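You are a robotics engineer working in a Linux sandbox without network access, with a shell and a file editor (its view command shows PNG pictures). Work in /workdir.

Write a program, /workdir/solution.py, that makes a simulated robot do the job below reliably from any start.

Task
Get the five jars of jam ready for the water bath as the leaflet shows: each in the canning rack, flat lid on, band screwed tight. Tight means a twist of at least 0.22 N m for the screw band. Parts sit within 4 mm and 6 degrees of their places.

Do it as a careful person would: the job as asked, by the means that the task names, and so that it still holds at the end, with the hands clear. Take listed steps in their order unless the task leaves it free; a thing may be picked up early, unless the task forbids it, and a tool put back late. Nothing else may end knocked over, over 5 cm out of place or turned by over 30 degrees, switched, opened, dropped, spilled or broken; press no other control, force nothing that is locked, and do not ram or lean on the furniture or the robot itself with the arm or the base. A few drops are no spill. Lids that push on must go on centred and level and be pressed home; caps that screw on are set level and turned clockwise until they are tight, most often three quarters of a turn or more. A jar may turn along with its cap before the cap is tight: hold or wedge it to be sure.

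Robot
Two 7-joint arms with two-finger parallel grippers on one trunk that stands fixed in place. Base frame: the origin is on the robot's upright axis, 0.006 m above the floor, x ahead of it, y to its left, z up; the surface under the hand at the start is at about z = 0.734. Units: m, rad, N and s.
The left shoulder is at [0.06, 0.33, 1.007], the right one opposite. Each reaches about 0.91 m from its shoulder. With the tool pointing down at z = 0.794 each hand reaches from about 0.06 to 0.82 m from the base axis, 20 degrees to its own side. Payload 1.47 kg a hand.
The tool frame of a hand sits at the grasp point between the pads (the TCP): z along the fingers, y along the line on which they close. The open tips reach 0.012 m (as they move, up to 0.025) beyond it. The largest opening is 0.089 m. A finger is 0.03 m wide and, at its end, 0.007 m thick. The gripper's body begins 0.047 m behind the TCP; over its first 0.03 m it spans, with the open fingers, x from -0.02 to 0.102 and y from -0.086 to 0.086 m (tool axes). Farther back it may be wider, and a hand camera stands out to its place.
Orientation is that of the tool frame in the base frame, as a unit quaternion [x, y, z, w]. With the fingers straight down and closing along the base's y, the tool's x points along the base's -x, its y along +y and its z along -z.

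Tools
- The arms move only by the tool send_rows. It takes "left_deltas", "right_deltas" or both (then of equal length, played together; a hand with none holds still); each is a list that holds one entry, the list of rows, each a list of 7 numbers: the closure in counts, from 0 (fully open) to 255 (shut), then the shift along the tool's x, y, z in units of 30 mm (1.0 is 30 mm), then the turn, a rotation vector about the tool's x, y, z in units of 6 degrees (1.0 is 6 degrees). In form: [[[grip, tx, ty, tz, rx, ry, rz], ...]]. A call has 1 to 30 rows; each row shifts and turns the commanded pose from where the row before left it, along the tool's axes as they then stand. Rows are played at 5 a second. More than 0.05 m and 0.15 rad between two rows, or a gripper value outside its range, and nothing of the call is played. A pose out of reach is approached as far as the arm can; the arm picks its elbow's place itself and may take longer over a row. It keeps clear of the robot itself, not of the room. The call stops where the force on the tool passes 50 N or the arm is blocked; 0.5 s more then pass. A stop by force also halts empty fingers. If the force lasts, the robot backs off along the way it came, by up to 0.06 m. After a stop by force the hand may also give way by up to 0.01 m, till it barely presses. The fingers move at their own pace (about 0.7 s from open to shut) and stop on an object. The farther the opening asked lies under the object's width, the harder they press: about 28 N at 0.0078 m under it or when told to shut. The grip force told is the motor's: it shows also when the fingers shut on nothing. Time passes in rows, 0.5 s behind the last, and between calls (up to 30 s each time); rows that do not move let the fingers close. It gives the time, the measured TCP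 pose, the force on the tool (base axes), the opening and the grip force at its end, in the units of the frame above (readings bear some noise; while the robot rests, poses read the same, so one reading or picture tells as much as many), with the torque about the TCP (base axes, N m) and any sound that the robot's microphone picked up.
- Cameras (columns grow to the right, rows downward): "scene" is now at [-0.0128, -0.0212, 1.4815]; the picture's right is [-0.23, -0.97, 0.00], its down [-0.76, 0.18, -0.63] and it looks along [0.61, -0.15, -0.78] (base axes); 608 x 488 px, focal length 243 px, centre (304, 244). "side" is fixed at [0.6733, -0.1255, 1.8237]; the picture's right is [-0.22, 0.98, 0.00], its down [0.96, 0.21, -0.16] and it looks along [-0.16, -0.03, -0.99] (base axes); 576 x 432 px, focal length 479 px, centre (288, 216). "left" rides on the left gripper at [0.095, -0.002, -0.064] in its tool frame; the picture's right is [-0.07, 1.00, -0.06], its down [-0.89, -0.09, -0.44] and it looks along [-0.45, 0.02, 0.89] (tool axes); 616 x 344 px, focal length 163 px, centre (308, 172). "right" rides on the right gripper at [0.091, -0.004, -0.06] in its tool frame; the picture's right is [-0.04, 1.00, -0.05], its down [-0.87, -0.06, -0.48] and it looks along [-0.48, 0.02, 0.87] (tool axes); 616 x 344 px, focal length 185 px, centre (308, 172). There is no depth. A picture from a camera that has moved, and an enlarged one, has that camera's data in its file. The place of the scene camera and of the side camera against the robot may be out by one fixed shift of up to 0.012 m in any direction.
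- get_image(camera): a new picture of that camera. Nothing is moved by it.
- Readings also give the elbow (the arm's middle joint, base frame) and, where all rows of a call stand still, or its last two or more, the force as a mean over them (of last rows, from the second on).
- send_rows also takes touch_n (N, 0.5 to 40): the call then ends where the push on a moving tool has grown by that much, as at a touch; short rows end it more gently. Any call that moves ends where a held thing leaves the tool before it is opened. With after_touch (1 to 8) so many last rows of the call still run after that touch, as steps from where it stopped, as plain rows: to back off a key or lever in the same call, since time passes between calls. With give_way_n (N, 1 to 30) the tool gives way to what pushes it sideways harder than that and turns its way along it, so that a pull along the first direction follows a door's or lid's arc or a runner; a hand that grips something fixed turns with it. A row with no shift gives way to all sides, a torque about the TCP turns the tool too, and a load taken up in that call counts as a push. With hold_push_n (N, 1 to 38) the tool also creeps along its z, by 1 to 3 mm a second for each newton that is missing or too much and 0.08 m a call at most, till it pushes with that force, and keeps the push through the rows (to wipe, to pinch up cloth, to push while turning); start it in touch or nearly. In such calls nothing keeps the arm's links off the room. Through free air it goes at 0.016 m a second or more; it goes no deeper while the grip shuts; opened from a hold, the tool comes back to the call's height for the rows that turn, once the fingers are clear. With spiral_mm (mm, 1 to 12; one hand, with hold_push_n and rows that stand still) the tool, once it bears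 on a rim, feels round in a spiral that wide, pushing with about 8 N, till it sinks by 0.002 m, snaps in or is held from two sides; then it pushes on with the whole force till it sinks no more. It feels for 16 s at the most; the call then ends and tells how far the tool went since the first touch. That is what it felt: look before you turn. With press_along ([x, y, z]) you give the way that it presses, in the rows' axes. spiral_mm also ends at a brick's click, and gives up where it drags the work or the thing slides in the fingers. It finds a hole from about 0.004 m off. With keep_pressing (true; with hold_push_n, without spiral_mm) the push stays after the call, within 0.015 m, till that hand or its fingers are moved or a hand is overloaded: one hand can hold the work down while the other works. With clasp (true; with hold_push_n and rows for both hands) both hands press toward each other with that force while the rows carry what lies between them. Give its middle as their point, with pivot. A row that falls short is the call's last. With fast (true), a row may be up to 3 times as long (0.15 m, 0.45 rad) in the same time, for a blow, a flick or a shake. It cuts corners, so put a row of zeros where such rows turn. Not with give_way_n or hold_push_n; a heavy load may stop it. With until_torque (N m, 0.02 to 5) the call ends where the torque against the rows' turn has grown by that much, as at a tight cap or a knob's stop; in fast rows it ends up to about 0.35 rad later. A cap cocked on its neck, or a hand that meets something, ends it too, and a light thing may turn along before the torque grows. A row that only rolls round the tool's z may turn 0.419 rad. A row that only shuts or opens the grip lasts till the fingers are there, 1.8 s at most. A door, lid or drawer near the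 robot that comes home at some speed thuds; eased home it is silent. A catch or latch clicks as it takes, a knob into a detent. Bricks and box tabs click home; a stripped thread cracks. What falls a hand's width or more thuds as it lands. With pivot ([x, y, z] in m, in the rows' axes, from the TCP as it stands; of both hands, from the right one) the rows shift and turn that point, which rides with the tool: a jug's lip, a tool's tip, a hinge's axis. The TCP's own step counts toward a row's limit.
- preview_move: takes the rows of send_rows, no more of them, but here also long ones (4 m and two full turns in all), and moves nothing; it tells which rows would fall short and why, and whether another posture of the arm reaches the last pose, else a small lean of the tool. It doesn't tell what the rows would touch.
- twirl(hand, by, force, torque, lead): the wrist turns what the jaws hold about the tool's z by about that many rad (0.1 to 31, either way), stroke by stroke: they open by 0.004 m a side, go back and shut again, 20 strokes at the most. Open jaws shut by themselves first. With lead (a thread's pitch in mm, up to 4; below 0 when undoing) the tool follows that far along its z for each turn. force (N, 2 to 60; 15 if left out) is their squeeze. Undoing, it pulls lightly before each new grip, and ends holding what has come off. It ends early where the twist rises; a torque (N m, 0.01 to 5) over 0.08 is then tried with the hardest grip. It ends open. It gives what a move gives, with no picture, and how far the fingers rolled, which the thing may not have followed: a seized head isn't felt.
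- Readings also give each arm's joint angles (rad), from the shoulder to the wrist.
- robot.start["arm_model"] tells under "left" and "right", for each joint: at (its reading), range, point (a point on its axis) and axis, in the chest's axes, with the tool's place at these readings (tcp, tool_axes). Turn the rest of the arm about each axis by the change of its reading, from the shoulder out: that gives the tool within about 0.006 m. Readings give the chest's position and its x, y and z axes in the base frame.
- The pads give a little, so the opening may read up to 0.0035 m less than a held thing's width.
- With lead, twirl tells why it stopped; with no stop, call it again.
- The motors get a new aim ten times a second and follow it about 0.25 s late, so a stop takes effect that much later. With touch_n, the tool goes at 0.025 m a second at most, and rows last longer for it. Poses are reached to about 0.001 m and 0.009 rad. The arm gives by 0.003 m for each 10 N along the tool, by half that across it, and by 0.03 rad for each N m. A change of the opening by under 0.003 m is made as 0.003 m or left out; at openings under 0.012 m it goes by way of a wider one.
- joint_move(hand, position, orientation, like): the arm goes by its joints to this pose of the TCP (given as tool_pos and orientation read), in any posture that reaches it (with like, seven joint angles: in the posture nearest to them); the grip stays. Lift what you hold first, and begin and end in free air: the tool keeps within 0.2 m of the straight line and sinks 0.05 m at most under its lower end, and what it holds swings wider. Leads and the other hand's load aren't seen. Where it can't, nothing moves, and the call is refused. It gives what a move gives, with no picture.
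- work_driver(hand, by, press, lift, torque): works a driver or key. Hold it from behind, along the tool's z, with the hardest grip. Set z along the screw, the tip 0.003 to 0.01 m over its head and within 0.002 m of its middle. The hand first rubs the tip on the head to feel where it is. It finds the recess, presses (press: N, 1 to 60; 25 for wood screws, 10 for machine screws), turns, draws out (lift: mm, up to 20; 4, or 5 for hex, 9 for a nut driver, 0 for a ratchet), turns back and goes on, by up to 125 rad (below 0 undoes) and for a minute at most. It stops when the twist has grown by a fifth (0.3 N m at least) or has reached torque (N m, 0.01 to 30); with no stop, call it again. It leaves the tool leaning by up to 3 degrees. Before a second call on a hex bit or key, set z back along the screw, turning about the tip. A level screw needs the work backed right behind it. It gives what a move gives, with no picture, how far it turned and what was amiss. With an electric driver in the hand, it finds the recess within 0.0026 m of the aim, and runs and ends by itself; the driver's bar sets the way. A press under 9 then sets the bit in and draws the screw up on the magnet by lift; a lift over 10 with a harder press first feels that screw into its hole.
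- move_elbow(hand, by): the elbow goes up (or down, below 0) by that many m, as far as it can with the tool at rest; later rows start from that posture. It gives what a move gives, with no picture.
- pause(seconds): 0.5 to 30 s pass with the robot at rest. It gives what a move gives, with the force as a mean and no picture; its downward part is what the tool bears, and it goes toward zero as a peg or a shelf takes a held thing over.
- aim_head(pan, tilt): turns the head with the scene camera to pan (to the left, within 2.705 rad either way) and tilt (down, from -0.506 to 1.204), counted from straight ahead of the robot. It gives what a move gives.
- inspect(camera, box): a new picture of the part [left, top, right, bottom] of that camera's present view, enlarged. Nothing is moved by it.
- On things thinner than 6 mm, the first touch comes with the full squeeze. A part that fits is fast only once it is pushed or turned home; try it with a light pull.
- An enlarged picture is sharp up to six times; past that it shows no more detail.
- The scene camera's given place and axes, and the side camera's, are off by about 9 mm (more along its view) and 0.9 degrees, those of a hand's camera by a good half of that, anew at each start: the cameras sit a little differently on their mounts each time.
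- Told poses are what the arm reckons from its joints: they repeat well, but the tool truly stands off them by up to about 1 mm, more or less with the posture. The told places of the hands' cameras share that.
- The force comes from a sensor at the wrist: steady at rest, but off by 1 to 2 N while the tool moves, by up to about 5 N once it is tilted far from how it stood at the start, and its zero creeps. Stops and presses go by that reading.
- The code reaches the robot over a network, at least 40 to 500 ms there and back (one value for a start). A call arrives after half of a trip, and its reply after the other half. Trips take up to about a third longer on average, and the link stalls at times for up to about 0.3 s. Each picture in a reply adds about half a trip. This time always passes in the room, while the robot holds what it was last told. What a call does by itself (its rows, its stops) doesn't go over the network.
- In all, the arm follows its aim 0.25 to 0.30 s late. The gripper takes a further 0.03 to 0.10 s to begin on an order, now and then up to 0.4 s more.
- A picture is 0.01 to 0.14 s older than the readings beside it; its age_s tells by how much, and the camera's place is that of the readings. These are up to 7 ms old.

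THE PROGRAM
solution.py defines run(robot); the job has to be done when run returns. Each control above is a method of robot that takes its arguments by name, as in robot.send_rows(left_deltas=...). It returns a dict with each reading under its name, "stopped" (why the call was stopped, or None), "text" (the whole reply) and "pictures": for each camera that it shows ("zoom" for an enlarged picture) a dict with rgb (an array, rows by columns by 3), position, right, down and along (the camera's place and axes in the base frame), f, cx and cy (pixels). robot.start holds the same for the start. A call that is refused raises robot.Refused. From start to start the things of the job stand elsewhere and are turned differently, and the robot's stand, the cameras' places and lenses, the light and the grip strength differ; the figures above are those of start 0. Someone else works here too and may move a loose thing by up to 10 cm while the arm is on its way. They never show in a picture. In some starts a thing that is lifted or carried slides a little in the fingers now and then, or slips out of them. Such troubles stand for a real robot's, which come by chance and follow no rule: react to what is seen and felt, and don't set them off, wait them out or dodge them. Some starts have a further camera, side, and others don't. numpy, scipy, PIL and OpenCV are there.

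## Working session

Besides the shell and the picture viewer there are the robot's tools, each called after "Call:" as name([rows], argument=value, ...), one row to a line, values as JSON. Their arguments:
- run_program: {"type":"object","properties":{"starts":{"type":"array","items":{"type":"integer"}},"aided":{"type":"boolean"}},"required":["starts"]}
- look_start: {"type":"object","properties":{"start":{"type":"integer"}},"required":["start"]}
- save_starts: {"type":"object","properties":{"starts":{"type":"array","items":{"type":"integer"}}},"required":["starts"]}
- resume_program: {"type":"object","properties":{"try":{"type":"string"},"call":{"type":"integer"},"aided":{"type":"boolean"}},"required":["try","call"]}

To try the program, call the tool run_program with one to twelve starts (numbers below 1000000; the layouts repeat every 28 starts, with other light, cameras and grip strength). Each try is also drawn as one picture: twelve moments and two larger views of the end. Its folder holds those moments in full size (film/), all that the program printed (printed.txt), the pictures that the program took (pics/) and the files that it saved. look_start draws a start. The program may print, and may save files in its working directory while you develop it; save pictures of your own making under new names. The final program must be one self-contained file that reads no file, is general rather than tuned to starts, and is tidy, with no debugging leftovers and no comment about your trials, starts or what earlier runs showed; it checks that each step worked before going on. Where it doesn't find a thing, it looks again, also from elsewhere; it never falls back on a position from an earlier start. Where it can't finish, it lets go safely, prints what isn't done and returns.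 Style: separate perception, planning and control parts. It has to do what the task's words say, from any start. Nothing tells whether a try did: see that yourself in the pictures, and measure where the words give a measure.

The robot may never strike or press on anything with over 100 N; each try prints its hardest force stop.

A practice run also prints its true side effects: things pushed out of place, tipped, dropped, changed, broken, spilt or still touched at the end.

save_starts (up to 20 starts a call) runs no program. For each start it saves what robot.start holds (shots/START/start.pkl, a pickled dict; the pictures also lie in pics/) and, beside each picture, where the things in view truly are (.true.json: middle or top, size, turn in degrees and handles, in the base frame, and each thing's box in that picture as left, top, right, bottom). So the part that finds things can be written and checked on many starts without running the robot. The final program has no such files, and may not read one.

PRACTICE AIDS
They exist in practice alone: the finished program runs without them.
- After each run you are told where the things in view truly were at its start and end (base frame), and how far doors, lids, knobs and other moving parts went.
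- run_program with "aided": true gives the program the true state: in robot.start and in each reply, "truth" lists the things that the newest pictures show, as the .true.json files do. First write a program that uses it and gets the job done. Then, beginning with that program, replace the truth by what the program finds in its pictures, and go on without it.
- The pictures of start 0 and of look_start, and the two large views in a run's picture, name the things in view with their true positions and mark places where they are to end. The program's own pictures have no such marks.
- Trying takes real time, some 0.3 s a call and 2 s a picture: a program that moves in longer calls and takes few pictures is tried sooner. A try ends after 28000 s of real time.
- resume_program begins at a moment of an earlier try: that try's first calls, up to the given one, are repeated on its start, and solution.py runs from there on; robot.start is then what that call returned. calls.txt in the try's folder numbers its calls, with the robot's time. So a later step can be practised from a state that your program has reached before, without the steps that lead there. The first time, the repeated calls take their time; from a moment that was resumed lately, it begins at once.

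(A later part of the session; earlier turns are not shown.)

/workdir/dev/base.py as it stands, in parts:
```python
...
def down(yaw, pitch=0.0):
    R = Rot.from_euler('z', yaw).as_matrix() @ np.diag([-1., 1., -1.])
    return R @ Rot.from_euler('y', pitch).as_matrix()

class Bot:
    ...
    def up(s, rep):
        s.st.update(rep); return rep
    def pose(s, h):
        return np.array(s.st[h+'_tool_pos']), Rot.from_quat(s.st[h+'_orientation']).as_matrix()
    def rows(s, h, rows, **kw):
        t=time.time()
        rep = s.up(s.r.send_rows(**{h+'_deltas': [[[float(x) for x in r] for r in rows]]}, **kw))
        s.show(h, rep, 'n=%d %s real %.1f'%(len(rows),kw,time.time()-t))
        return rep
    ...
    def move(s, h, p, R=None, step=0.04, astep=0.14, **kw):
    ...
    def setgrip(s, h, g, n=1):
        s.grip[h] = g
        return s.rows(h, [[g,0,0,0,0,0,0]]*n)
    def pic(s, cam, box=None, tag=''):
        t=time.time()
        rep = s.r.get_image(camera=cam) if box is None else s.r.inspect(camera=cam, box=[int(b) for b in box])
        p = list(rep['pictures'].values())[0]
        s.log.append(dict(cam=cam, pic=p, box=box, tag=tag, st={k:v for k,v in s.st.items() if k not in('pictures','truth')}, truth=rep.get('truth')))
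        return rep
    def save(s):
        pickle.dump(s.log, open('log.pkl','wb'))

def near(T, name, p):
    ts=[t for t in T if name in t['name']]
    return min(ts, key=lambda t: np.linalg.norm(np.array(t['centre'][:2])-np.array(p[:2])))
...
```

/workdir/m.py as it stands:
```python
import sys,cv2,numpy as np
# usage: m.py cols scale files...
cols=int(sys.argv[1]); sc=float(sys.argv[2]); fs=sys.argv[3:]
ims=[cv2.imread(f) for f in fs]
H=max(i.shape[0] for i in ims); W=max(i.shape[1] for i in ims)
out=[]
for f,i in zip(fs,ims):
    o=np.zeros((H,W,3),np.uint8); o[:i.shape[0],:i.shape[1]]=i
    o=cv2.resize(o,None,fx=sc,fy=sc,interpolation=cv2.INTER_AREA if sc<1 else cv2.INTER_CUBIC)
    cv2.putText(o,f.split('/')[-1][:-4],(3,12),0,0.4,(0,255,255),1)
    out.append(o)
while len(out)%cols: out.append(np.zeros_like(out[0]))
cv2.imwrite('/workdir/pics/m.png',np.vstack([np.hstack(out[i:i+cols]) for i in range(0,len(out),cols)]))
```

```bash
cd /workdir; head -38 runs/007_start1/printed.txt | sed -e "s/{'hold_push_n': 5, 'until_torque': 0.3}//" -e "s/, ('rack.*//"; tail -3 runs/007_start1/calls.txt
cat > dev/e4.py <<'EOF'

def run(robot):
    b = Bot(robot)
    b.up(robot.pause(seconds=0.5))
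    BOX=[208,150,408,262]
    J=[0.537,-0.005]
    def rep():
        r=b.pic('right',BOX)
        print('   ',[(n,t['centre'],t['yaw'],t['tilt']) for n in ('band','lid','jar','rack') for t in [near(r['truth'],n,J)]])
    b.setgrip('right',65,1)
    b.rows('right',[[65,0,0,0,0,0,-3.9]]*13)
    b.setgrip('right',255,1)
    rep()
    for i in range(7):
        r=b.rows('right',[[255,0,0,0,0,0,1.0]]*3,hold_push_n=5,until_torque=0.3)
        rep()
    for f in (10,15,20,25,30,35):
        r=b.rows('right',[[255,0,0,0,0,0,0]]*4+[[255,0,0,0,0,0,0.5]]*4,hold_push_n=f,until_torque=0.3)
        rep()
    b.save()
EOF
cat dev/base.py dev/e4.py > solution.py
```

```text
r n=2 {} real 0.8 t 55.6 [0.5374, -0.005, 0.8975] F [-0.4, 0.2, 0.0] T [-0.03, -0.05, -0.01] o 0.0889 0.1 q7 -2.299  
r n=10 {} real 1.5 t 58.3 [0.6028, -0.367, 0.8603] F [0.1, 0.4, 0.2] T [-0.05, 0.0, -0.01] o 0.0788 0.0 q7 -2.271  
r n=3 {} real 0.7 t 59.7 [0.6021, -0.3697, 0.8014] F [0.0, -0.2, 0.6] T [0.04, 0.0, -0.01] o 0.0788 0.1 q7 -2.231  
r n=5 {'touch_n': 3} real 1.4 t 62.6 [0.6018, -0.3671, 0.7769] F [-0.3, 0.1, 0.3] T [0.0, -0.04, 0.0] o 0.0788 0.0 q7 -2.208  
r n=2 {} real 2.1 t 64.6 [0.6019, -0.3671, 0.777] F [-0.3, 0.0, 0.3] T [0.01, -0.04, -0.01] o 0.0551 28.0 q7 -2.208  
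r n=4 {} real 1.9 t 66.6 [0.6023, -0.3677, 0.8774] F [-0.1, 0.0, 0.1] T [0.0, -0.01, 0.0] o 0.0551 27.1 q7 -2.279  
{'name': 'screw band', 'centre': [0.603, -0.368, 0.861], 'yaw': 62.0, 'tilt': 0, 'foot_top_z': [0.854, 0.869]}
r n=13 {} real 3.3 t 70.3 [0.5381, -0.0048, 0.8766] F [0.2, 0.1, 0.3] T [-0.02, 0.03, -0.01] o 0.0551 27.9 q7 -2.285  
r n=3 {} real 1.5 t 71.8 [0.5361, -0.0051, 0.8525] F [0.0, 0.2, 0.3] T [-0.02, 0.01, 0.0] o 0.0551 27.8 q7 -2.267  
    [('band', [0.537, -0.005, 0.837], 107.0, 0), ('lid', [0.537, -0.005, 0.816], -123.0, 0), ('jar', [0.537, -0.005, 0.785], -64.0, 0)
r n=16 {'touch_n': 4} real 3.8 t 75.4 [0.5372, -0.0045, 0.8334] F [-0.6, -0.2, 0.5] T [-0.03, 0.03, -0.02] o 0.0544 26.1 q7 -2.255 STOP:stopped in row 12 (right hand): the force on the tool changed by as much as was asked 
    [('band', [0.537, -0.005, 0.819], 101.0, 1), ('lid', [0.536, -0.005, 0.817], -126.0, 1), ('jar', [0.537, -0.005, 0.785], -66.0, 1)
r n=4  real 2.7 t 77.3 [0.5368, -0.0045, 0.833] F [-3.1, -1.2, 4.2] T [-0.15, 0.06, 0.02] o 0.0544 26.6 q7 -1.874  
    [('band', [0.537, -0.005, 0.818], 78.0, 0), ('lid', [0.536, -0.005, 0.817], -128.0, 0), ('jar', [0.536, -0.004, 0.785], -67.0, 0)
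r n=4  real 2.7 t 79.1 [0.5371, -0.0049, 0.8329] F [-2.5, -1.7, 4.2] T [-0.19, 0.12, 0.01] o 0.0544 26.7 q7 -1.491  
    [('band', [0.537, -0.005, 0.818], 53.0, 0), ('lid', [0.536, -0.005, 0.817], -129.0, 0), ('jar', [0.537, -0.005, 0.785], -68.0, 0)
r n=4  real 2.7 t 81.1 [0.5371, -0.0048, 0.8325] F [-4.0, -1.8, 4.7] T [-0.08, 0.22, 0.02] o 0.0544 26.3 q7 -1.108  
    [('band', [0.537, -0.005, 0.818], 30.0, 0), ('lid', [0.536, -0.005, 0.816], -130.0, 0), ('jar', [0.537, -0.005, 0.785], -69.0, 0)
r n=4  real 2.6 t 83.2 [0.5372, -0.0048, 0.8323] F [-4.1, -2.0, 4.6] T [-0.03, 0.1, 0.03] o 0.0544 26.3 q7 -0.724  
    [('band', [0.537, -0.005, 0.817], 6.0, 0), ('lid', [0.536, -0.005, 0.816], -130.0, 0), ('jar', [0.537, -0.005, 0.785], -69.0, 0)
r n=4  real 2.8 t 85.2 [0.5371, -0.0049, 0.8321] F [-3.7, -2.1, 5.0] T [-0.03, 0.16, 0.0] o 0.0544 26.2 q7 -0.335  
    [('band', [0.537, -0.005, 0.817], -19.0, 0), ('lid', [0.536, -0.005, 0.816], -130.0, 0), ('jar', [0.537, -0.005, 0.785], -70.0, 0)
r n=4  real 2.6 t 87.1 [0.5372, -0.0049, 0.8318] F [-3.7, -1.7, 4.3] T [0.0, 0.09, 0.01] o 0.0544 26.1 q7 0.049  
    [('band', [0.537, -0.005, 0.817], -43.0, 0), ('lid', [0.537, -0.005, 0.816], -130.0, 0), ('jar', [0.537, -0.005, 0.785], -70.0, 0)
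r n=4  real 2.6 t 89.0 [0.5374, -0.0043, 0.8317] F [-3.5, -1.3, 4.4] T [0.01, 0.11, 0.02] o 0.0544 26.4 q7 0.436  
    [('band', [0.537, -0.004, 0.817], -66.0, 1), ('lid', [0.537, -0.005, 0.817], -131.0, 0), ('jar', [0.537, -0.005, 0.785], -70.0, 0)
r n=4  real 2.8 t 90.8 [0.5374, -0.0044, 0.8314] F [-3.9, -1.8, 4.6] T [-0.03, 0.07, 0.03] o 0.0544 26.1 q7 0.826  
    [('band', [0.537, -0.005, 0.816], -91.0, 0), ('lid', [0.537, -0.005, 0.817], -132.0, 0), ('jar', [0.537, -0.005, 0.785], -71.0, 0)
r n=4  real 2.7 t 92.8 [0.5371, -0.0043, 0.8309] F [-5.1, -1.4, 5.7] T [0.01, 0.1, 0.01] o 0.0544 26.3 q7 1.215  
    [('band', [0.537, -0.004, 0.816], -114.0, 0), ('lid', [0.536, -0.005, 0.816], -134.0, 0), ('jar', [0.537, -0.004, 0.785], -73.0, 0)
r n=4  real 3.1 t 94.8 [0.5374, -0.0043, 0.8307] F [-2.9, -1.1, 4.9] T [0.01, 0.03, 0.01] o 0.0544 26.4 q7 1.602  
    [('band', [0.537, -0.004, 0.816], -138.0, 0), ('lid', [0.537, -0.005, 0.817], -135.0, 0), ('jar', [0.537, -0.004, 0.785], -74.0, 0)
r n=4  real 2.6 t 96.7 [0.5374, -0.0043, 0.8304] F [-5.0, -2.4, 5.8] T [-0.07, 0.05, 0.01] o 0.0544 26.6 q7 1.99  
    [('band', [0.537, -0.004, 0.816], -162.0, 0), ('lid', [0.537, -0.005, 0.816], -135.0, 0), ('jar', [0.537, -0.004, 0.785], -75.0, 0)
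r n=4  real 2.6 t 98.5 [0.5371, -0.0042, 0.8301] F [-3.1, -1.8, 5.4] T [-0.09, 0.04, 0.01] o 0.0544 26.4 q7 2.381  
    [('band', [0.537, -0.004, 0.815], 174.0, 0), ('lid', [0.536, -0.005, 0.816], -135.0, 0), ('jar', [0.537, -0.004, 0.785], -75.0, 0)
r n=4  real 2.6 t 100.4 [0.5373, -0.0042, 0.8299] F [-2.0, -1.3, 3.8] T [-0.06, -0.01, 0.01] o 0.0544 26.0 q7 2.768  
    [('band', [0.537, -0.004, 0.815], 150.0, 0), ('lid', [0.537, -0.005, 0.816], -136.0, 0), ('jar', [0.537, -0.004, 0.785], -75.0, 0)
86 100.7 s inspect
87 102.4 s send_rows
88 102.7 s inspect
```

Call:
resume_program(try="007_start1", call=87, aided=true)

```text
start 1: the program ran to its end; ended at 138 s after 31 calls; force stops 0; side effects: can rack is still touched; can jar3 is still touched; can band4 is still touched; picture: runs/008_start1/film.png
truly, at the start (base frame, m): canning rack middle [0.592, 0.036, 0.772], turned -89.0 degrees; canning jar middle [0.646, 0.357, 0.786], turned 42.0 degrees; flat lid middle [0.652, -0.208, 0.767], turned 78.0 degrees; canning jar middle [0.529, 0.224, 0.786], turned -161.0 degrees; flat lid middle [0.649, -0.289, 0.767], turned -99.0 degrees; canning jar middle [0.517, 0.293, 0.786], turned 138.0 degrees; flat lid middle [0.559, -0.213, 0.767], turned -62.0 degrees; canning jar middle [0.422, 0.058, 0.778], turned -65.0 degrees; flat lid middle [0.555, -0.297, 0.767], turned -76.0 degrees; canning jar middle [0.448, 0.172, 0.783], turned -130.0 degrees; flat lid middle [0.466, -0.207, 0.767], turned -125.0 degrees; screw band middle [0.513, 0.505, 0.753], turned -97.0 degrees; screw band middle [0.411, 0.343, 0.761], turned -126.0 degrees; screw band middle [0.346, 0.431, 0.757], turned 16.0 degrees; screw band middle [0.505, -0.427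, 0.758], turned 38.0 degrees; screw band middle [0.574, -0.378, 0.761], turned 62.0 degrees
truly, at the end (base frame, m): canning rack middle [0.596, 0.039, 0.772], turned -89.0 degrees; canning jar middle [0.646, 0.357, 0.786], turned 42.0 degrees; flat lid middle [0.653, -0.212, 0.767], turned 78.0 degrees; canning jar middle [0.529, 0.224, 0.786], turned -161.0 degrees; flat lid middle [0.65, -0.293, 0.767], turned -99.0 degrees; canning jar middle [0.517, 0.293, 0.786], turned 138.0 degrees; flat lid middle [0.561, -0.217, 0.767], turned -62.0 degrees; canning jar middle [0.541, -0.002, 0.785], turned -98.0 degrees; flat lid middle [0.556, -0.301, 0.767], turned -76.0 degrees; canning jar middle [0.448, 0.172, 0.783], turned -130.0 degrees; flat lid middle [0.541, -0.002, 0.817], turned -159.0 degrees; screw band middle [0.513, 0.505, 0.753], turned -97.0 degrees; screw band middle [0.411, 0.343, 0.761], turned -126.0 degrees; screw band middle [0.346, 0.431, 0.757], turned 16.0 degrees; screw band middle [0.506, -0.431, 0.758], turned 37.0 degrees; screw band middle [0.541, -0.002, 0.813], turned -33.0 degrees
2 [0.5374, -0.0045, 0.8264] F [-2.1, -1.6, 3.8] T [0.0, 0.0, 0.01] o 0.0551 27.6 q7 0.209  
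    [('band', [0.537, -0.005, 0.814], 0.0, 0), ('lid', [0.537, -0.005, 0.816], -141.0, 0), ('jar', [0.537, -0.005, 0.785], -80.0, 0), ('rack', [0.592, 0.037, 0.772], -89.0, 0)]
r n=8 {'hold_push_n': 10, 'until_torque': 0.3} real 4.0 t 124.9 [0.538, -0.0044, 0.8252] F [-4.5, -2.9, 8.8] T [-0.09, 0.01, 0.02] o 0.0551 27.5 q7 0.407  
    [('band', [0.537, -0.005, 0.813], -12.0, 0), ('lid', [0.537, -0.005, 0.816], -141.0, 0), ('jar', [0.537, -0.005, 0.785], -80.0, 0), ('rack', [0.592, 0.037, 0.772], -89.0, 0)]
r n=8 {'hold_push_n': 15, 'until_torque': 0.3} real 4.0 t 127.7 [0.5399, -0.0046, 0.8191] F [-3.1, -2.6, 10.9] T [-0.11, -0.04, 0.04] o 0.0547 26.8 q7 0.602  
    [('band', [0.537, -0.005, 0.813], -21.0, 0), ('lid', [0.537, -0.005, 0.816], -141.0, 0), ('jar', [0.537, -0.005, 0.785], -80.0, 0), ('rack', [0.592, 0.037, 0.772], -89.0, 0)]
r n=8 {'hold_push_n': 20, 'until_torque': 0.3} real 4.2 t 130.5 [0.5407, -0.005, 0.807] F [-3.9, -3.8, 17.1] T [-0.25, 0.07, 0.14] o 0.0536 25.1 q7 0.778  
    [('band', [0.536, -0.004, 0.813], -25.0, 0), ('lid', [0.536, -0.004, 0.816], -150.0, 0), ('jar', [0.536, -0.004, 0.785], -89.0, 0), ('rack', [0.592, 0.037, 0.772], -89.0, 0)]
r n=8 {'hold_push_n': 25, 'until_torque': 0.3} real 5.7 t 133.4 [0.5418, -0.0059, 0.8024] F [-0.7, -0.2, 1.0] T [-0.08, 0.03, -0.01] o 0.0536 24.7 q7 0.897 STOP:stopped in row 8 (right hand): the torque grew by the amount asked 
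    [('band', [0.537, -0.004, 0.813], -32.0, 0), ('lid', [0.536, -0.004, 0.816], -158.0, 0), ('jar', [0.537, -0.004, 0.785], -97.0, 0), ('rack', [0.592, 0.037, 0.772], -89.0, 0)]
r n=8 {'hold_push_n': 30, 'until_torque': 0.3} real 4.5 t 135.6 [0.5436, -0.0051, 0.8025] F [-1.0, 0.2, 0.6] T [-0.09, 0.0, -0.01] o 0.0536 25.1 q7 0.906 STOP:stopped in row 6 (right hand): the torque grew by the amount asked 
    [('band', [0.539, -0.003, 0.813], -33.0, 0), ('lid', [0.538, -0.003, 0.816], -158.0, 0), ('jar', [0.539, -0.003, 0.785], -98.0, 0), ('rack', [0.594, 0.038, 0.772], -89.0, 0)]
r n=8 {'hold_push_n': 35, 'until_torque': 0.3} real 4.5 t 137.8 [0.5463, -0.0043, 0.8024] F [-2.1, -1.0, 3.1] T [-0.07, -0.04, -0.04] o 0.0536 24.8 q7 0.915 STOP:stopped in row 6 (right hand): the torque grew by the amount asked 
    [('band', [0.541, -0.002, 0.813], -33.0, 0), ('lid', [0.541, -0.002, 0.817], -159.0, 0), ('jar', [0.541, -0.002, 0.785], -98.0, 0), ('rack', [0.596, 0.039, 0.772], -89.0, 0)]
```

```bash
cd /workdir; head -18 runs/008_start1/printed.txt | sed -e "s/{'hold_push_n': 5, 'until_torque': 0.3}//" -e "s/, ('rack.*//"; cd runs/008_start1/pics; ls *.png | tr '\n' ' '; cat ../calls.txt | tail -32 | tr '\n' ';';  python3 /workdir/m.py 2 0.8 $(ls *zoom.png | sed -n '1p;8p;11p') ../../007_start1/pics/$(ls ../../007_start1/pics | grep zoom.png | sed -n 4p)
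```

```text
r n=1 {} real 1.6 t 105.3 [0.5373, -0.0043, 0.8297] F [0.0, 0.0, 0.1] T [0.01, 0.02, -0.02] o 0.0662 0.0 q7 3.063  
r n=13 {} real 2.0 t 108.8 [0.5376, -0.0045, 0.8275] F [-0.5, -0.1, 0.2] T [0.01, -0.06, -0.02] o 0.0662 0.1 q7 -1.82  
r n=1 {} real 1.7 t 110.5 [0.5373, -0.0047, 0.8277] F [-0.2, -0.1, 0.1] T [0.0, -0.01, -0.01] o 0.0551 27.2 q7 -1.822  
    [('band', [0.537, -0.005, 0.815], 126.0, 0), ('lid', [0.537, -0.005, 0.816], -136.0, 0), ('jar', [0.537, -0.005, 0.785], -76.0, 0)
r n=3  real 2.1 t 112.2 [0.5374, -0.0045, 0.8275] F [-2.6, -1.4, 5.7] T [-0.09, 0.06, 0.02] o 0.0551 28.0 q7 -1.538  
    [('band', [0.537, -0.004, 0.815], 108.0, 0), ('lid', [0.537, -0.005, 0.816], -137.0, 0), ('jar', [0.537, -0.005, 0.785], -77.0, 0)
r n=3  real 2.2 t 113.8 [0.5374, -0.0046, 0.8273] F [-1.9, -0.8, 3.9] T [-0.04, -0.02, 0.01] o 0.0551 27.6 q7 -1.244  
    [('band', [0.537, -0.005, 0.814], 90.0, 0), ('lid', [0.537, -0.005, 0.816], -138.0, 0), ('jar', [0.537, -0.005, 0.785], -77.0, 0)
r n=3  real 2.5 t 115.5 [0.5372, -0.0046, 0.8271] F [-1.5, -1.2, 4.3] T [-0.06, 0.19, 0.01] o 0.0551 28.0 q7 -0.955  
    [('band', [0.537, -0.004, 0.814], 72.0, 0), ('lid', [0.537, -0.005, 0.816], -138.0, 0), ('jar', [0.537, -0.005, 0.785], -77.0, 0)
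r n=3  real 2.7 t 117.2 [0.5378, -0.0046, 0.8269] F [-1.8, -0.7, 3.7] T [-0.03, 0.09, 0.02] o 0.0551 27.4 q7 -0.668  
    [('band', [0.537, -0.005, 0.814], 54.0, 0), ('lid', [0.537, -0.005, 0.816], -139.0, 0), ('jar', [0.537, -0.005, 0.785], -79.0, 0)
r n=3  real 2.4 t 118.9 [0.5378, -0.0046, 0.8267] F [-1.9, -0.8, 4.2] T [-0.05, 0.1, 0.01] o 0.0551 27.7 q7 -0.374  
    [('band', [0.537, -0.005, 0.814], 36.0, 0), ('lid', [0.537, -0.005, 0.816], -140.0, 0), ('jar', [0.537, -0.005, 0.785], -80.0, 0)
r n=3  real 2.7 t 120.6 [0.5378, -0.0045, 0.8265] F [-2.3, -1.3, 3.8] T [0.02, 0.02, 0.02] o 0.0551 27.8 q7 -0.087  
    [('band', [0.537, -0.005, 0.814], 18.0, 0), ('lid', [0.537, -0.005, 0.816], -141.0, 0), ('jar', [0.537, -0.005, 0.785], -80.0, 0)
r n=3  real 2.3 t 122.2 [0.5374, -0.0045, 0.8264] F [-2.1, -1.6, 3.8] T [0.0, 0.0, 0.01] o 0.0551 27.6 q7 0.209  
    [('band', [0.537, -0.005, 0.814], 0.0, 0), ('lid', [0.537, -0.005, 0.816], -141.0, 0), ('jar', [0.537, -0.005, 0.785], -80.0, 0)
112_zoom.png 115_zoom.png 117_zoom.png 119_zoom.png 121_zoom.png 124_zoom.png 126_zoom.png 128_zoom.png 130_zoom.png 133_zoom.png 135_zoom.png 138_zoom.png 140_zoom.png 142_zoom.png 87 102.4 s send_rows;88 103.7 s pause;89 105.3 s send_rows;90 108.8 s send_rows;91 110.5 s send_rows;92 110.7 s inspect;93 112.2 s send_rows;94 112.4 s inspect;95 113.8 s send_rows;96 114.0 s inspect;97 115.5 s send_rows;98 115.8 s inspect;99 117.2 s send_rows;100 117.4 s inspect;101 118.9 s send_rows;102 119.1 s inspect;103 120.6 s send_rows;104 120.8 s inspect;105 122.2 s send_rows;106 122.5 s inspect;107 124.9 s send_rows;108 125.2 s inspect;109 127.7 s send_rows;110 128.0 s inspect;111 130.5 s send_rows;112 130.8 s inspect;113 133.4 s send_rows;114 133.6 s inspect;115 135.6 s send_rows;116 135.8 s inspect;117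 137.8 s send_rows;118 138.1 s inspect;
```

View /workdir/pics/m.png

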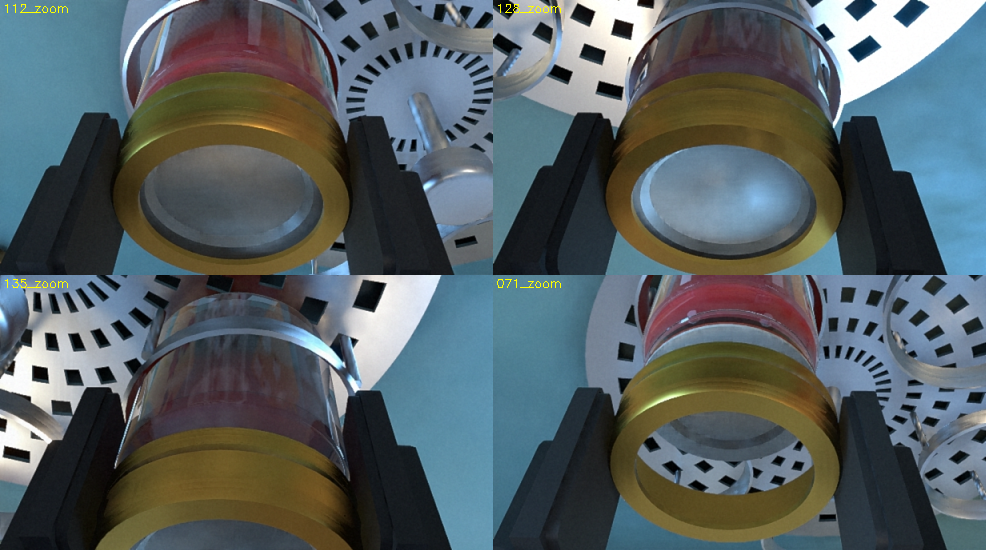

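```bash
cd /workdir; cat > dev/e5.py <<'EOF'

def run(robot):
    b = Bot(robot)
    b.up(robot.pause(seconds=0.5))
    BOX=[208,150,408,262]
    J=[0.537,-0.005]
    def rep():
        r=b.pic('right',BOX)
        print('   ',[(n,t['centre'],t['yaw'],t['tilt']) for n in ('band','lid','jar','rack') for t in [near(r['truth'],n,J)]])
        return near(r['truth'],'band',J)
    for i in range(8):
        r=b.rows('right',[[255,0,0,0,0,0,1.0]]*3,hold_push_n=5,until_torque=0.3)
        t=rep()
    b.setgrip('right',65,1)
    c=t['centre']; top=t['foot_top_z'][1]
    b.move('right',[c[0],c[1],top+0.035],down(0),step=0.01)
    b.setgrip('right',135,1)
    b.move('right',[c[0],c[1],top+0.015],step=0.002,touch_n=4)
    rep()
    for f in (10,20,30,38):
        for k in range(3):
            r=b.rows('right',[[135,0,0,0,0,0,0]]*(4 if k==0 else 0)+[[135,0,0,0,0,0,0.4]]*4,hold_push_n=f,keep_pressing=True)
            rep()
    b.save()
EOF
cat dev/base.py dev/e5.py > solution.py
```

```text
(no output)
```

Call:
resume_program(try="008_start1", call=105, aided=true)

```text
start 1: the program ran to its end; ended at 166 s after 46 calls; force stops 0; side effects: can lid4 is still touched; can band4 is still touched; picture: runs/009_start1/film.png
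truly, at the start (base frame, m): canning rack middle [0.592, 0.036, 0.772], turned -89.0 degrees; canning jar middle [0.646, 0.357, 0.786], turned 42.0 degrees; flat lid middle [0.652, -0.208, 0.767], turned 78.0 degrees; canning jar middle [0.529, 0.224, 0.786], turned -161.0 degrees; flat lid middle [0.649, -0.289, 0.767], turned -99.0 degrees; canning jar middle [0.517, 0.293, 0.786], turned 138.0 degrees; flat lid middle [0.559, -0.213, 0.767], turned -62.0 degrees; canning jar middle [0.422, 0.058, 0.778], turned -65.0 degrees; flat lid middle [0.555, -0.297, 0.767], turned -76.0 degrees; canning jar middle [0.448, 0.172, 0.783], turned -130.0 degrees; flat lid middle [0.466, -0.207, 0.767], turned -125.0 degrees; screw band middle [0.513, 0.505, 0.753], turned -97.0 degrees; screw band middle [0.411, 0.343, 0.761], turned -126.0 degrees; screw band middle [0.346, 0.431, 0.757], turned 16.0 degrees; screw band middle [0.505, -0.427, 0.758], turned 38.0 degrees; screw band middle [0.574, -0.378, 0.761], turned 62.0 degrees
truly, at the end (base frame, m): canning rack middle [0.592, 0.037, 0.772], turned -89.0 degrees; canning jar middle [0.646, 0.357, 0.786], turned 42.0 degrees; flat lid middle [0.653, -0.212, 0.767], turned 78.0 degrees; canning jar middle [0.529, 0.224, 0.786], turned -161.0 degrees; flat lid middle [0.65, -0.293, 0.767], turned -99.0 degrees; canning jar middle [0.517, 0.293, 0.786], turned 138.0 degrees; flat lid middle [0.561, -0.217, 0.767], turned -62.0 degrees; canning jar middle [0.536, -0.005, 0.785], turned -132.0 degrees; flat lid middle [0.556, -0.301, 0.767], turned -76.0 degrees; canning jar middle [0.448, 0.172, 0.783], turned -130.0 degrees; flat lid middle [0.535, -0.005, 0.816], turned 168.0 degrees; screw band middle [0.513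, 0.505, 0.753], turned -97.0 degrees; screw band middle [0.411, 0.343, 0.761], turned -126.0 degrees; screw band middle [0.346, 0.431, 0.757], turned 16.0 degrees; screw band middle [0.506, -0.431, 0.758], turned 37.0 degrees; screw band middle [0.536, -0.005, 0.812], turned -146.0 degrees
2.0, 0), ('rack', [0.592, 0.037, 0.772], -89.0, 0)]
r n=4 {'hold_push_n': 30, 'keep_pressing': True} real 2.2 t 159.5 [0.539, -0.0036, 0.838] F [-2.8, -1.9, 27.8] T [-0.22, 0.06, 0.01] o 0.054 16.2 q7 3.063  {'right hand out of reach, approached as far as the arm can': 'row 1 (row 1: joint 7 at its end (1 is at the shoulder); short by 0.0 m and 0.035 rad)'}
    [('band', [0.536, -0.005, 0.812], -147.0, 0), ('lid', [0.535, -0.005, 0.816], 167.0, 0), ('jar', [0.536, -0.005, 0.785], -132.0, 0), ('rack', [0.592, 0.037, 0.772], -89.0, 0)]
r n=4 {'hold_push_n': 30, 'keep_pressing': True} real 2.4 t 161.4 [0.5386, -0.001, 0.8393] F [-0.6, 2.2, 28.7] T [-0.04, -0.19, -0.04] o 0.0432 10.3 q7 3.063  {'right hand out of reach, approached as far as the arm can': 'row 1 (row 1: joint 7 at its end (1 is at the shoulder); short by 0.0 m and 0.035 rad)'}
    [('band', [0.536, -0.005, 0.812], -146.0, 0), ('lid', [0.535, -0.005, 0.816], 168.0, 0), ('jar', [0.536, -0.005, 0.785], -132.0, 0), ('rack', [0.592, 0.037, 0.772], -89.0, 0)]
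r n=8 {'hold_push_n': 38, 'keep_pressing': True} real 1.7 t 162.6 [0.5386, -0.001, 0.8393] F [-0.6, 2.2, 28.7] T [-0.04, -0.19, -0.03] o 0.0432 9.8 q7 3.063  {'right hand out of reach, approached as far as the arm can': 'row 1 (row 1: joint 7 at its end (1 is at the shoulder); short by 0.0 m and 0.0 rad)'}
    [('band', [0.536, -0.005, 0.812], -146.0, 0), ('lid', [0.535, -0.005, 0.816], 168.0, 0), ('jar', [0.536, -0.005, 0.785], -132.0, 0), ('rack', [0.592, 0.037, 0.772], -89.0, 0)]
r n=4 {'hold_push_n': 38, 'keep_pressing': True} real 1.7 t 163.9 [0.5386, -0.001, 0.8392] F [-0.7, 2.2, 28.7] T [-0.06, -0.21, -0.03] o 0.0432 9.8 q7 3.063  {'right hand out of reach, approached as far as the arm can': 'row 1 (row 1: joint 7 at its end (1 is at the shoulder); short by 0.0 m and 0.035 rad)'}
    [('band', [0.536, -0.005, 0.812], -146.0, 0), ('lid', [0.535, -0.005, 0.816], 168.0, 0), ('jar', [0.536, -0.005, 0.785], -132.0, 0), ('rack', [0.592, 0.037, 0.772], -89.0, 0)]
r n=4 {'hold_push_n': 38, 'keep_pressing': True} real 1.7 t 165.2 [0.5386, -0.0011, 0.8392] F [-0.6, 2.1, 28.8] T [-0.06, -0.19, -0.02] o 0.0432 9.8 q7 3.063  {'right hand out of reach, approached as far as the arm can': 'row 1 (row 1: joint 7 at its end (1 is at the shoulder); short by 0.0 m and 0.035 rad)'}
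    [('band', [0.536, -0.005, 0.812], -146.0, 0), ('lid', [0.535, -0.005, 0.816], 168.0, 0), ('jar', [0.536, -0.005, 0.785], -132.0, 0), ('rack', [0.592, 0.037, 0.772], -89.0, 0)]
```

```bash
cd /workdir; head -34 runs/009_start1/printed.txt | sed -e "s/{'hold_push_n': 5, 'until_torque': 0.3}//" -e "s/, ('rack.*//"
```

```text
r n=3  real 1.9 t 124.8 [0.5375, -0.0044, 0.8262] F [-2.5, -1.4, 4.0] T [0.0, 0.0, 0.01] o 0.0551 28.1 q7 0.497  
    [('band', [0.537, -0.005, 0.813], -18.0, 0), ('lid', [0.537, -0.005, 0.816], -141.0, 0), ('jar', [0.537, -0.005, 0.785], -81.0, 0)
r n=3  real 2.0 t 126.5 [0.5374, -0.0043, 0.826] F [-2.1, -1.1, 3.6] T [-0.03, 0.0, 0.03] o 0.0551 27.7 q7 0.794  
    [('band', [0.537, -0.004, 0.813], -36.0, 0), ('lid', [0.537, -0.005, 0.816], -142.0, 0), ('jar', [0.537, -0.005, 0.785], -82.0, 0)
r n=3  real 2.0 t 128.2 [0.5374, -0.0043, 0.8258] F [-3.6, -2.0, 5.6] T [-0.05, -0.04, 0.02] o 0.0551 27.3 q7 1.082  
    [('band', [0.537, -0.005, 0.813], -54.0, 0), ('lid', [0.537, -0.005, 0.816], -142.0, 0), ('jar', [0.537, -0.005, 0.785], -82.0, 0)
r n=3  real 2.3 t 130.0 [0.5373, -0.0044, 0.8256] F [-2.9, -1.9, 5.7] T [-0.08, 0.01, 0.01] o 0.0551 27.6 q7 1.37  
    [('band', [0.537, -0.005, 0.813], -72.0, 0), ('lid', [0.537, -0.005, 0.816], -143.0, 0), ('jar', [0.537, -0.005, 0.785], -82.0, 0)
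r n=3  real 2.3 t 131.8 [0.5374, -0.0044, 0.8254] F [-3.0, -1.2, 4.2] T [-0.04, -0.04, 0.02] o 0.0551 27.2 q7 1.669  
    [('band', [0.537, -0.005, 0.813], -90.0, 0), ('lid', [0.537, -0.005, 0.816], -143.0, 0), ('jar', [0.537, -0.005, 0.785], -82.0, 0)
r n=3  real 2.2 t 133.5 [0.5373, -0.004, 0.8254] F [-4.5, -1.3, 6.2] T [-0.02, 0.02, 0.04] o 0.0551 27.8 q7 1.951  
    [('band', [0.537, -0.004, 0.813], -108.0, 0), ('lid', [0.536, -0.004, 0.817], -154.0, 0), ('jar', [0.536, -0.004, 0.785], -93.0, 0)
r n=3  real 2.4 t 135.2 [0.5371, -0.0043, 0.8253] F [-2.9, -0.7, 3.9] T [-0.11, -0.03, 0.03] o 0.0551 27.7 q7 2.243  
    [('band', [0.537, -0.004, 0.813], -126.0, 0), ('lid', [0.536, -0.004, 0.816], -172.0, 0), ('jar', [0.537, -0.004, 0.785], -111.0, 0)
r n=3  real 2.2 t 136.8 [0.5374, -0.0044, 0.8252] F [-3.5, -1.6, 5.9] T [-0.13, -0.05, 0.07] o 0.0551 27.6 q7 2.536  
    [('band', [0.537, -0.004, 0.813], -144.0, 0), ('lid', [0.536, -0.004, 0.816], 170.0, 0), ('jar', [0.537, -0.004, 0.785], -129.0, 0)
r n=1 {} real 1.8 t 138.7 [0.5374, -0.0044, 0.8253] F [-0.4, 0.2, 0.2] T [-0.03, -0.05, -0.01] o 0.0659 0.1 q7 2.538  
r n=8 {} real 1.3 t 141.2 [0.5372, -0.003, 0.8522] F [-0.6, 0.3, -0.4] T [-0.05, -0.07, 0.0] o 0.0659 0.0 q7 3.061  
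r n=1 {} real 0.6 t 142.6 [0.5374, -0.0042, 0.8526] F [-0.3, 0.4, 0.1] T [-0.06, -0.05, -0.02] o 0.0425 0.0 q7 3.058  
r n=9 {'touch_n': 4} real 1.7 t 144.8 [0.5376, -0.0039, 0.8438] F [-0.4, -0.1, 0.6] T [-0.01, -0.03, -0.01] o 0.0421 0.1 q7 3.058 STOP:stopped in row 7 (right hand): the force on the tool changed by as much as was asked 
    [('band', [0.535, -0.004, 0.813], -145.0, 0), ('lid', [0.534, -0.004, 0.816], 169.0, 0), ('jar', [0.535, -0.004, 0.785], -130.0, 0)
r n=8 {'hold_push_n': 10, 'keep_pressing': True} real 2.7 t 146.8 [0.5387, -0.0041, 0.8435] F [-1.1, -0.7, 10.9] T [-0.12, 0.02, 0.02] o 0.0428 1.7 q7 3.081  {'right hand out of reach, approached as far as the arm can': 'row 5 (row 5: joint 7 at its end (1 is at the shoulder); short by 0.0 m and 0.017 rad)'}
    [('band', [0.536, -0.004, 0.813], -147.0, 0), ('lid', [0.535, -0.004, 0.816], 168.0, 0), ('jar', [0.536, -0.004, 0.785], -132.0, 0)
r n=4 {'hold_push_n': 10, 'keep_pressing': True} real 1.7 t 148.1 [0.538, -0.0037, 0.8436] F [-0.1, 1.1, 9.0] T [-0.05, -0.02, -0.02] o 0.0428 1.1 q7 3.063  {'right hand out of reach, approached as far as the arm can': 'row 1 (row 1: joint 7 at its end (1 is at the shoulder); short by 0.0 m and 0.035 rad)'}
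    [('band', [0.536, -0.004, 0.813], -147.0, 0), ('lid', [0.535, -0.004, 0.816], 168.0, 0), ('jar', [0.536, -0.004, 0.785], -132.0, 0)
r n=4 {'hold_push_n': 10, 'keep_pressing': True} real 1.5 t 149.4 [0.538, -0.0037, 0.8436] F [0.3, 0.8, 9.2] T [-0.05, -0.02, -0.02] o 0.0428 1.3 q7 3.063  {'right hand out of reach, approached as far as the arm can': 'row 1 (row 1: joint 7 at its end (1 is at the shoulder); short by 0.0 m and 0.035 rad)'}
    [('band', [0.536, -0.004, 0.813], -147.0, 0), ('lid', [0.535, -0.004, 0.816], 168.0, 0), ('jar', [0.536, -0.004, 0.785], -132.0, 0)
r n=8 {'hold_push_n': 20, 'keep_pressing': True} real 3.3 t 152.0 [0.5382, -0.0038, 0.8439] F [-1.6, -0.2, 18.7] T [-0.08, 0.09, -0.02] o 0.0374 3.6 q7 3.06  {'right hand out of reach, approached as far as the arm can': 'row 5 (row 5: joint 7 at its end (1 is at the shoulder); short by 0.0 m and 0.035 rad)'}
    [('band', [0.536, -0.004, 0.812], -147.0, 0), ('lid', [0.535, -0.004, 0.816], 167.0, 0), ('jar', [0.536, -0.004, 0.785], -132.0, 0)
r n=4 {'hold_push_n': 20, 'keep_pressing': True} real 1.5 t 153.5 [0.5382, -0.0035, 0.8434] F [-1.8, -0.7, 20.3] T [-0.23, 0.1, 0.0] o 0.0396 3.6 q7 3.063  {'right hand out of reach, approached as far as the arm can': 'row 1 (row 1: joint 7 at its end (1 is at the shoulder); short by 0.0 m and 0.035 rad)'}
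    [('band', [0.536, -0.004, 0.812], -147.0, 0), ('lid', [0.535, -0.004, 0.816], 167.0, 0), ('jar', [0.536, -0.004, 0.785], -132.0, 0)
r n=4 {'hold_push_n': 20, 'keep_pressing': True} real 1.4 t 154.8 [0.5382, -0.0035, 0.8434] F [-1.7, -0.8, 20.5] T [-0.23, 0.11, 0.0] o 0.0396 3.7 q7 3.063  {'right hand out of reach, approached as far as the arm can': 'row 1 (row 1: joint 7 at its end (1 is at the shoulder); short by 0.0 m and 0.035 rad)'}
    [('band', [0.536, -0.004, 0.812], -147.0, 0), ('lid', [0.535, -0.004, 0.816], 167.0, 0), ('jar', [0.536, -0.004, 0.785], -132.0, 0)
r n=8 {'hold_push_n': 30, 'keep_pressing': True} real 3.8 t 157.7 [0.5389, -0.004, 0.8411] F [-0.8, 0.0, 26.7] T [-0.18, 0.08, 0.01] o 0.0461 7.6 q7 3.061  {'right hand out of reach, approached as far as the arm can': 'row 5 (row 5: joint 7 at its end (1 is at the shoulder); short by 0.0 m and 0.035 rad)'}
```

```bash
cd /workdir; cat > dev/e6.py <<'EOF'

def run(robot):
    b = Bot(robot)
    sc=robot.start['pictures']['scene']
    b.move('right',[0.35,-0.45,1.05])
    P=sc['position']+sc['along']*0.62
    def shot(tag,w=0.19,back=0.07):
        p,R=b.pose('left'); c=p-R[:,2]*back
        d=c-sc['position']; z=d@sc['along']
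        u=sc['cx']+sc['f']*(d@sc['right'])/z; v=sc['cy']+sc['f']*(d@sc['down'])/z
        h=sc['f']*w/z*0.8
        b.pic('scene',[u-h,v-h*0.8,u+h,v+h*0.8],tag)
    z=sc['right']; x=-sc['down']; R=np.array([x,np.cross(z,x),z]).T
    R=Rot.from_matrix(R).as_matrix()
    r=robot.preview_move(left_deltas=[[[0,0,0,0,0,0,-25.],[0,20,0,0,0,0,0]]]); print(r['text'], list(r.keys()))
    r=robot.preview_move(left_deltas=[[[0,0,0,0,0,0,-25.],[0,1,0,0,0,0,0]]]); print(r['text'], list(r.keys()))
    b.move('left',P+[0,0.05,0],down(1.5))
    b.move('left',P+[0,0.05,0],down(3.0))
    b.move('left',P-[0,0.05,0],R)
    print(b.st['left_joint angles'])
    shot('side open'); shot('side wide',0.32,0.16)
    R2=R@Rot.from_euler('z',-np.pi/2).as_matrix()
    if R2[2,0]<0: R2=R@Rot.from_euler('z',np.pi/2).as_matrix()
    b.move('left',P-[0,0.05,0],R2)
    print(b.st['left_joint angles'])
    shot('top wide',0.32,0.16)
    for g in (0,50,100,150,250):
        b.setgrip('left',g)
        shot('top %d'%g,0.14,0.04)
    b.save()
EOF
cat dev/base.py dev/e6.py > solution.py
```

```text
(no output)
```

Call:
run_program(starts=[1], aided=true)

```text
start 1: the program ran to its end; ended at 24 s after 20 calls; force stops 0; side effects: none; picture: runs/010_start1/film.png
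truly, at the start (base frame, m): canning rack middle [0.592, 0.036, 0.772], turned -89.0 degrees; canning jar middle [0.646, 0.357, 0.786], turned 42.0 degrees; flat lid middle [0.652, -0.208, 0.767], turned 78.0 degrees; canning jar middle [0.529, 0.224, 0.786], turned -161.0 degrees; flat lid middle [0.649, -0.289, 0.767], turned -99.0 degrees; canning jar middle [0.517, 0.293, 0.786], turned 138.0 degrees; flat lid middle [0.559, -0.213, 0.767], turned -62.0 degrees; canning jar middle [0.422, 0.058, 0.778], turned -65.0 degrees; flat lid middle [0.555, -0.297, 0.767], turned -76.0 degrees; canning jar middle [0.448, 0.172, 0.783], turned -130.0 degrees; flat lid middle [0.466, -0.207, 0.767], turned -125.0 degrees; screw band middle [0.513, 0.505, 0.753], turned -97.0 degrees; screw band middle [0.411, 0.343, 0.761], turned -126.0 degrees; screw band middle [0.346, 0.431, 0.757], turned 16.0 degrees; screw band middle [0.505, -0.427, 0.758], turned 38.0 degrees; screw band middle [0.574, -0.378, 0.761], turned 62.0 degrees
truly, at the end (base frame, m): canning rack middle [0.592, 0.036, 0.772], turned -89.0 degrees; canning jar middle [0.646, 0.357, 0.786], turned 42.0 degrees; flat lid middle [0.652, -0.208, 0.767], turned 78.0 degrees; canning jar middle [0.529, 0.224, 0.786], turned -161.0 degrees; flat lid middle [0.649, -0.289, 0.767], turned -99.0 degrees; canning jar middle [0.517, 0.293, 0.786], turned 138.0 degrees; flat lid middle [0.559, -0.213, 0.767], turned -62.0 degrees; canning jar middle [0.422, 0.058, 0.778], turned -65.0 degrees; flat lid middle [0.555, -0.297, 0.767], turned -76.0 degrees; canning jar middle [0.448, 0.172, 0.783], turned -130.0 degrees; flat lid middle [0.466, -0.207, 0.767], turned -125.0 degrees; screw band middle [0.513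, 0.505, 0.753], turned -97.0 degrees; screw band middle [0.411, 0.343, 0.761], turned -126.0 degrees; screw band middle [0.346, 0.431, 0.757], turned 16.0 degrees; screw band middle [0.505, -0.427, 0.758], turned 38.0 degrees; screw band middle [0.574, -0.378, 0.761], turned 62.0 degrees
r n=7 {} real 1.2 t 2.1 [0.35, -0.4506, 1.0495] F [-0.1, 0.3, 0.0] T [-0.02, -0.02, -0.01] o 0.0889 0.1 q7 -2.887  
left hand would fall short: row 2 (row 2: the arm is stretched; short by 0.311 m and 0.0 rad; no clear posture reaches the last pose from here) ['stopped', 'text', 'left hand would fall short', 'truth', 'pictures']
every row is in reach ['stopped', 'text', 'every row is in reach', 'truth', 'pictures']
l n=11 {} real 1.6 t 5.5 [0.3481, 0.0559, 0.9733] F [0.3, 0.8, 0.2] T [-0.1, 0.03, 0.0] o 0.0889 0.0 q7 -0.806  
l n=11 {} real 1.7 t 8.4 [0.3483, 0.0548, 0.973] F [-0.2, 0.1, -0.3] T [-0.01, -0.02, 0.0] o 0.0889 0.1 q7 0.654  
l n=12 {} real 1.8 t 11.7 [0.3479, -0.0445, 0.9732] F [-0.1, 0.4, -1.0] T [-0.18, 0.03, 0.04] o 0.0889 0.0 q7 -1.093  
[2.121, -1.662, -1.567, 2.759, 0.426, -0.197, -1.093]
l n=12 {} real 1.7 t 15.6 [0.3477, -0.044, 0.9734] F [0.4, 0.4, -0.8] T [-0.16, 0.02, -0.03] o 0.0889 0.0 q7 -2.023  
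[2.124, -1.604, -1.758, 2.77, -0.354, -0.206, -2.023]
l n=1 {} real 0.6 t 16.8 [0.3476, -0.044, 0.9736] F [0.3, 0.2, -1.0] T [-0.18, 0.02, -0.02] o 0.0889 0.0 q7 -2.021  
l n=1 {} real 0.6 t 18.3 [0.3476, -0.044, 0.9736] F [0.3, 0.0, -1.0] T [-0.18, 0.02, -0.02] o 0.072 0.1 q7 -2.021  
l n=1 {} real 0.7 t 20.0 [0.3476, -0.044, 0.9736] F [0.6, 0.2, -1.0] T [-0.19, 0.02, -0.07] o 0.054 0.0 q7 -2.021  
l n=1 {} real 0.6 t 21.5 [0.3476, -0.044, 0.9736] F [0.4, 0.3, -0.9] T [-0.17, 0.03, -0.03] o 0.0367 0.1 q7 -2.021  
l n=1 {} real 0.8 t 23.2 [0.3476, -0.044, 0.9736] F [0.4, 0.1, -1.0] T [-0.18, 0.03, -0.03] o 0.0022 0.0 q7 -2.021
```

```bash
cd /workdir; head -c 2500 runs/010_start1/printed.txt; cat > dev/grid.py <<'EOF'
import pickle,numpy as np,cv2
from scipy.spatial.transform import Rotation as Rot
L=pickle.load(open('runs/010_start1/log.pkl','rb'))
ims=[]
for l in L:
    p=np.array(l['st']['left_tool_pos']); R=Rot.from_quat(l['st']['left_orientation']).as_matrix(); c=l['pic']
    ax=0 if 'side' in l['tag'] else 1
    wide='wide' in l['tag']
    res=0.0008 if wide else 0.0004
    W,H=520,480
    zs=0.04-np.arange(W)[::-1]*res; 
    a=(H/2-np.arange(H))*res+(0.03 if ax==0 else 0)
    P=p+zs[None,:,None]*R[:,2]+a[:,None,None]*R[:,ax]
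    d=P-c['position']; z=d@c['along']
    im=cv2.remap(c['rgb'],(c['cx']+c['f']*(d@c['right'])/z).astype('f4'),(c['cy']+c['f']*(d@c['down'])/z).astype('f4'),1)
    im=(255*(im/255.)**0.7).astype('u1').copy()
    st=40 if wide else 20
    for k in range(-360,41,st):
        u=int(W-1-(0.04-k/1000)/res); cv2.line(im,(u,0),(u,H),(255,255,0),1); cv2.putText(im,str(k),(u+1,H-4),0,0.35,(255,0,0),1)
    for k in range(-200,201,st):
        v=int((a[0]-k/1000)/res); cv2.line(im,(0,v),(W,v),(255,255,0),1); cv2.putText(im,str(k),(1,v-2),0,0.35,(255,0,0),1)
    cv2.putText(im,l['tag']+' %.4f'%l['st']['left_opening'],(60,14),0,0.5,(255,0,0),1)
    ims.append(im)
ims.append(ims[0]*0)
cv2.imwrite('pics/m.png',np.vstack([np.hstack(ims[i:i+3]) for i in (0,3,6)])[:,:,::-1])
EOF
python3 dev/grid.py
```

```text
r n=7 {} real 1.2 t 2.1 [0.35, -0.4506, 1.0495] F [-0.1, 0.3, 0.0] T [-0.02, -0.02, -0.01] o 0.0889 0.1 q7 -2.887  
left hand would fall short: row 2 (row 2: the arm is stretched; short by 0.311 m and 0.0 rad; no clear posture reaches the last pose from here) ['stopped', 'text', 'left hand would fall short', 'truth', 'pictures']
every row is in reach ['stopped', 'text', 'every row is in reach', 'truth', 'pictures']
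l n=11 {} real 1.6 t 5.5 [0.3481, 0.0559, 0.9733] F [0.3, 0.8, 0.2] T [-0.1, 0.03, 0.0] o 0.0889 0.0 q7 -0.806  
l n=11 {} real 1.7 t 8.4 [0.3483, 0.0548, 0.973] F [-0.2, 0.1, -0.3] T [-0.01, -0.02, 0.0] o 0.0889 0.1 q7 0.654  
l n=12 {} real 1.8 t 11.7 [0.3479, -0.0445, 0.9732] F [-0.1, 0.4, -1.0] T [-0.18, 0.03, 0.04] o 0.0889 0.0 q7 -1.093  
[2.121, -1.662, -1.567, 2.759, 0.426, -0.197, -1.093]
l n=12 {} real 1.7 t 15.6 [0.3477, -0.044, 0.9734] F [0.4, 0.4, -0.8] T [-0.16, 0.02, -0.03] o 0.0889 0.0 q7 -2.023  
[2.124, -1.604, -1.758, 2.77, -0.354, -0.206, -2.023]
l n=1 {} real 0.6 t 16.8 [0.3476, -0.044, 0.9736] F [0.3, 0.2, -1.0] T [-0.18, 0.02, -0.02] o 0.0889 0.0 q7 -2.021  
l n=1 {} real 0.6 t 18.3 [0.3476, -0.044, 0.9736] F [0.3, 0.0, -1.0] T [-0.18, 0.02, -0.02] o 0.072 0.1 q7 -2.021  
l n=1 {} real 0.7 t 20.0 [0.3476, -0.044, 0.9736] F [0.6, 0.2, -1.0] T [-0.19, 0.02, -0.07] o 0.054 0.0 q7 -2.021  
l n=1 {} real 0.6 t 21.5 [0.3476, -0.044, 0.9736] F [0.4, 0.3, -0.9] T [-0.17, 0.03, -0.03] o 0.0367 0.1 q7 -2.021  
l n=1 {} real 0.8 t 23.2 [0.3476, -0.044, 0.9736] F [0.4, 0.1, -1.0] T [-0.18, 0.03, -0.03] o 0.0022 0.0 q7 -2.021  
```

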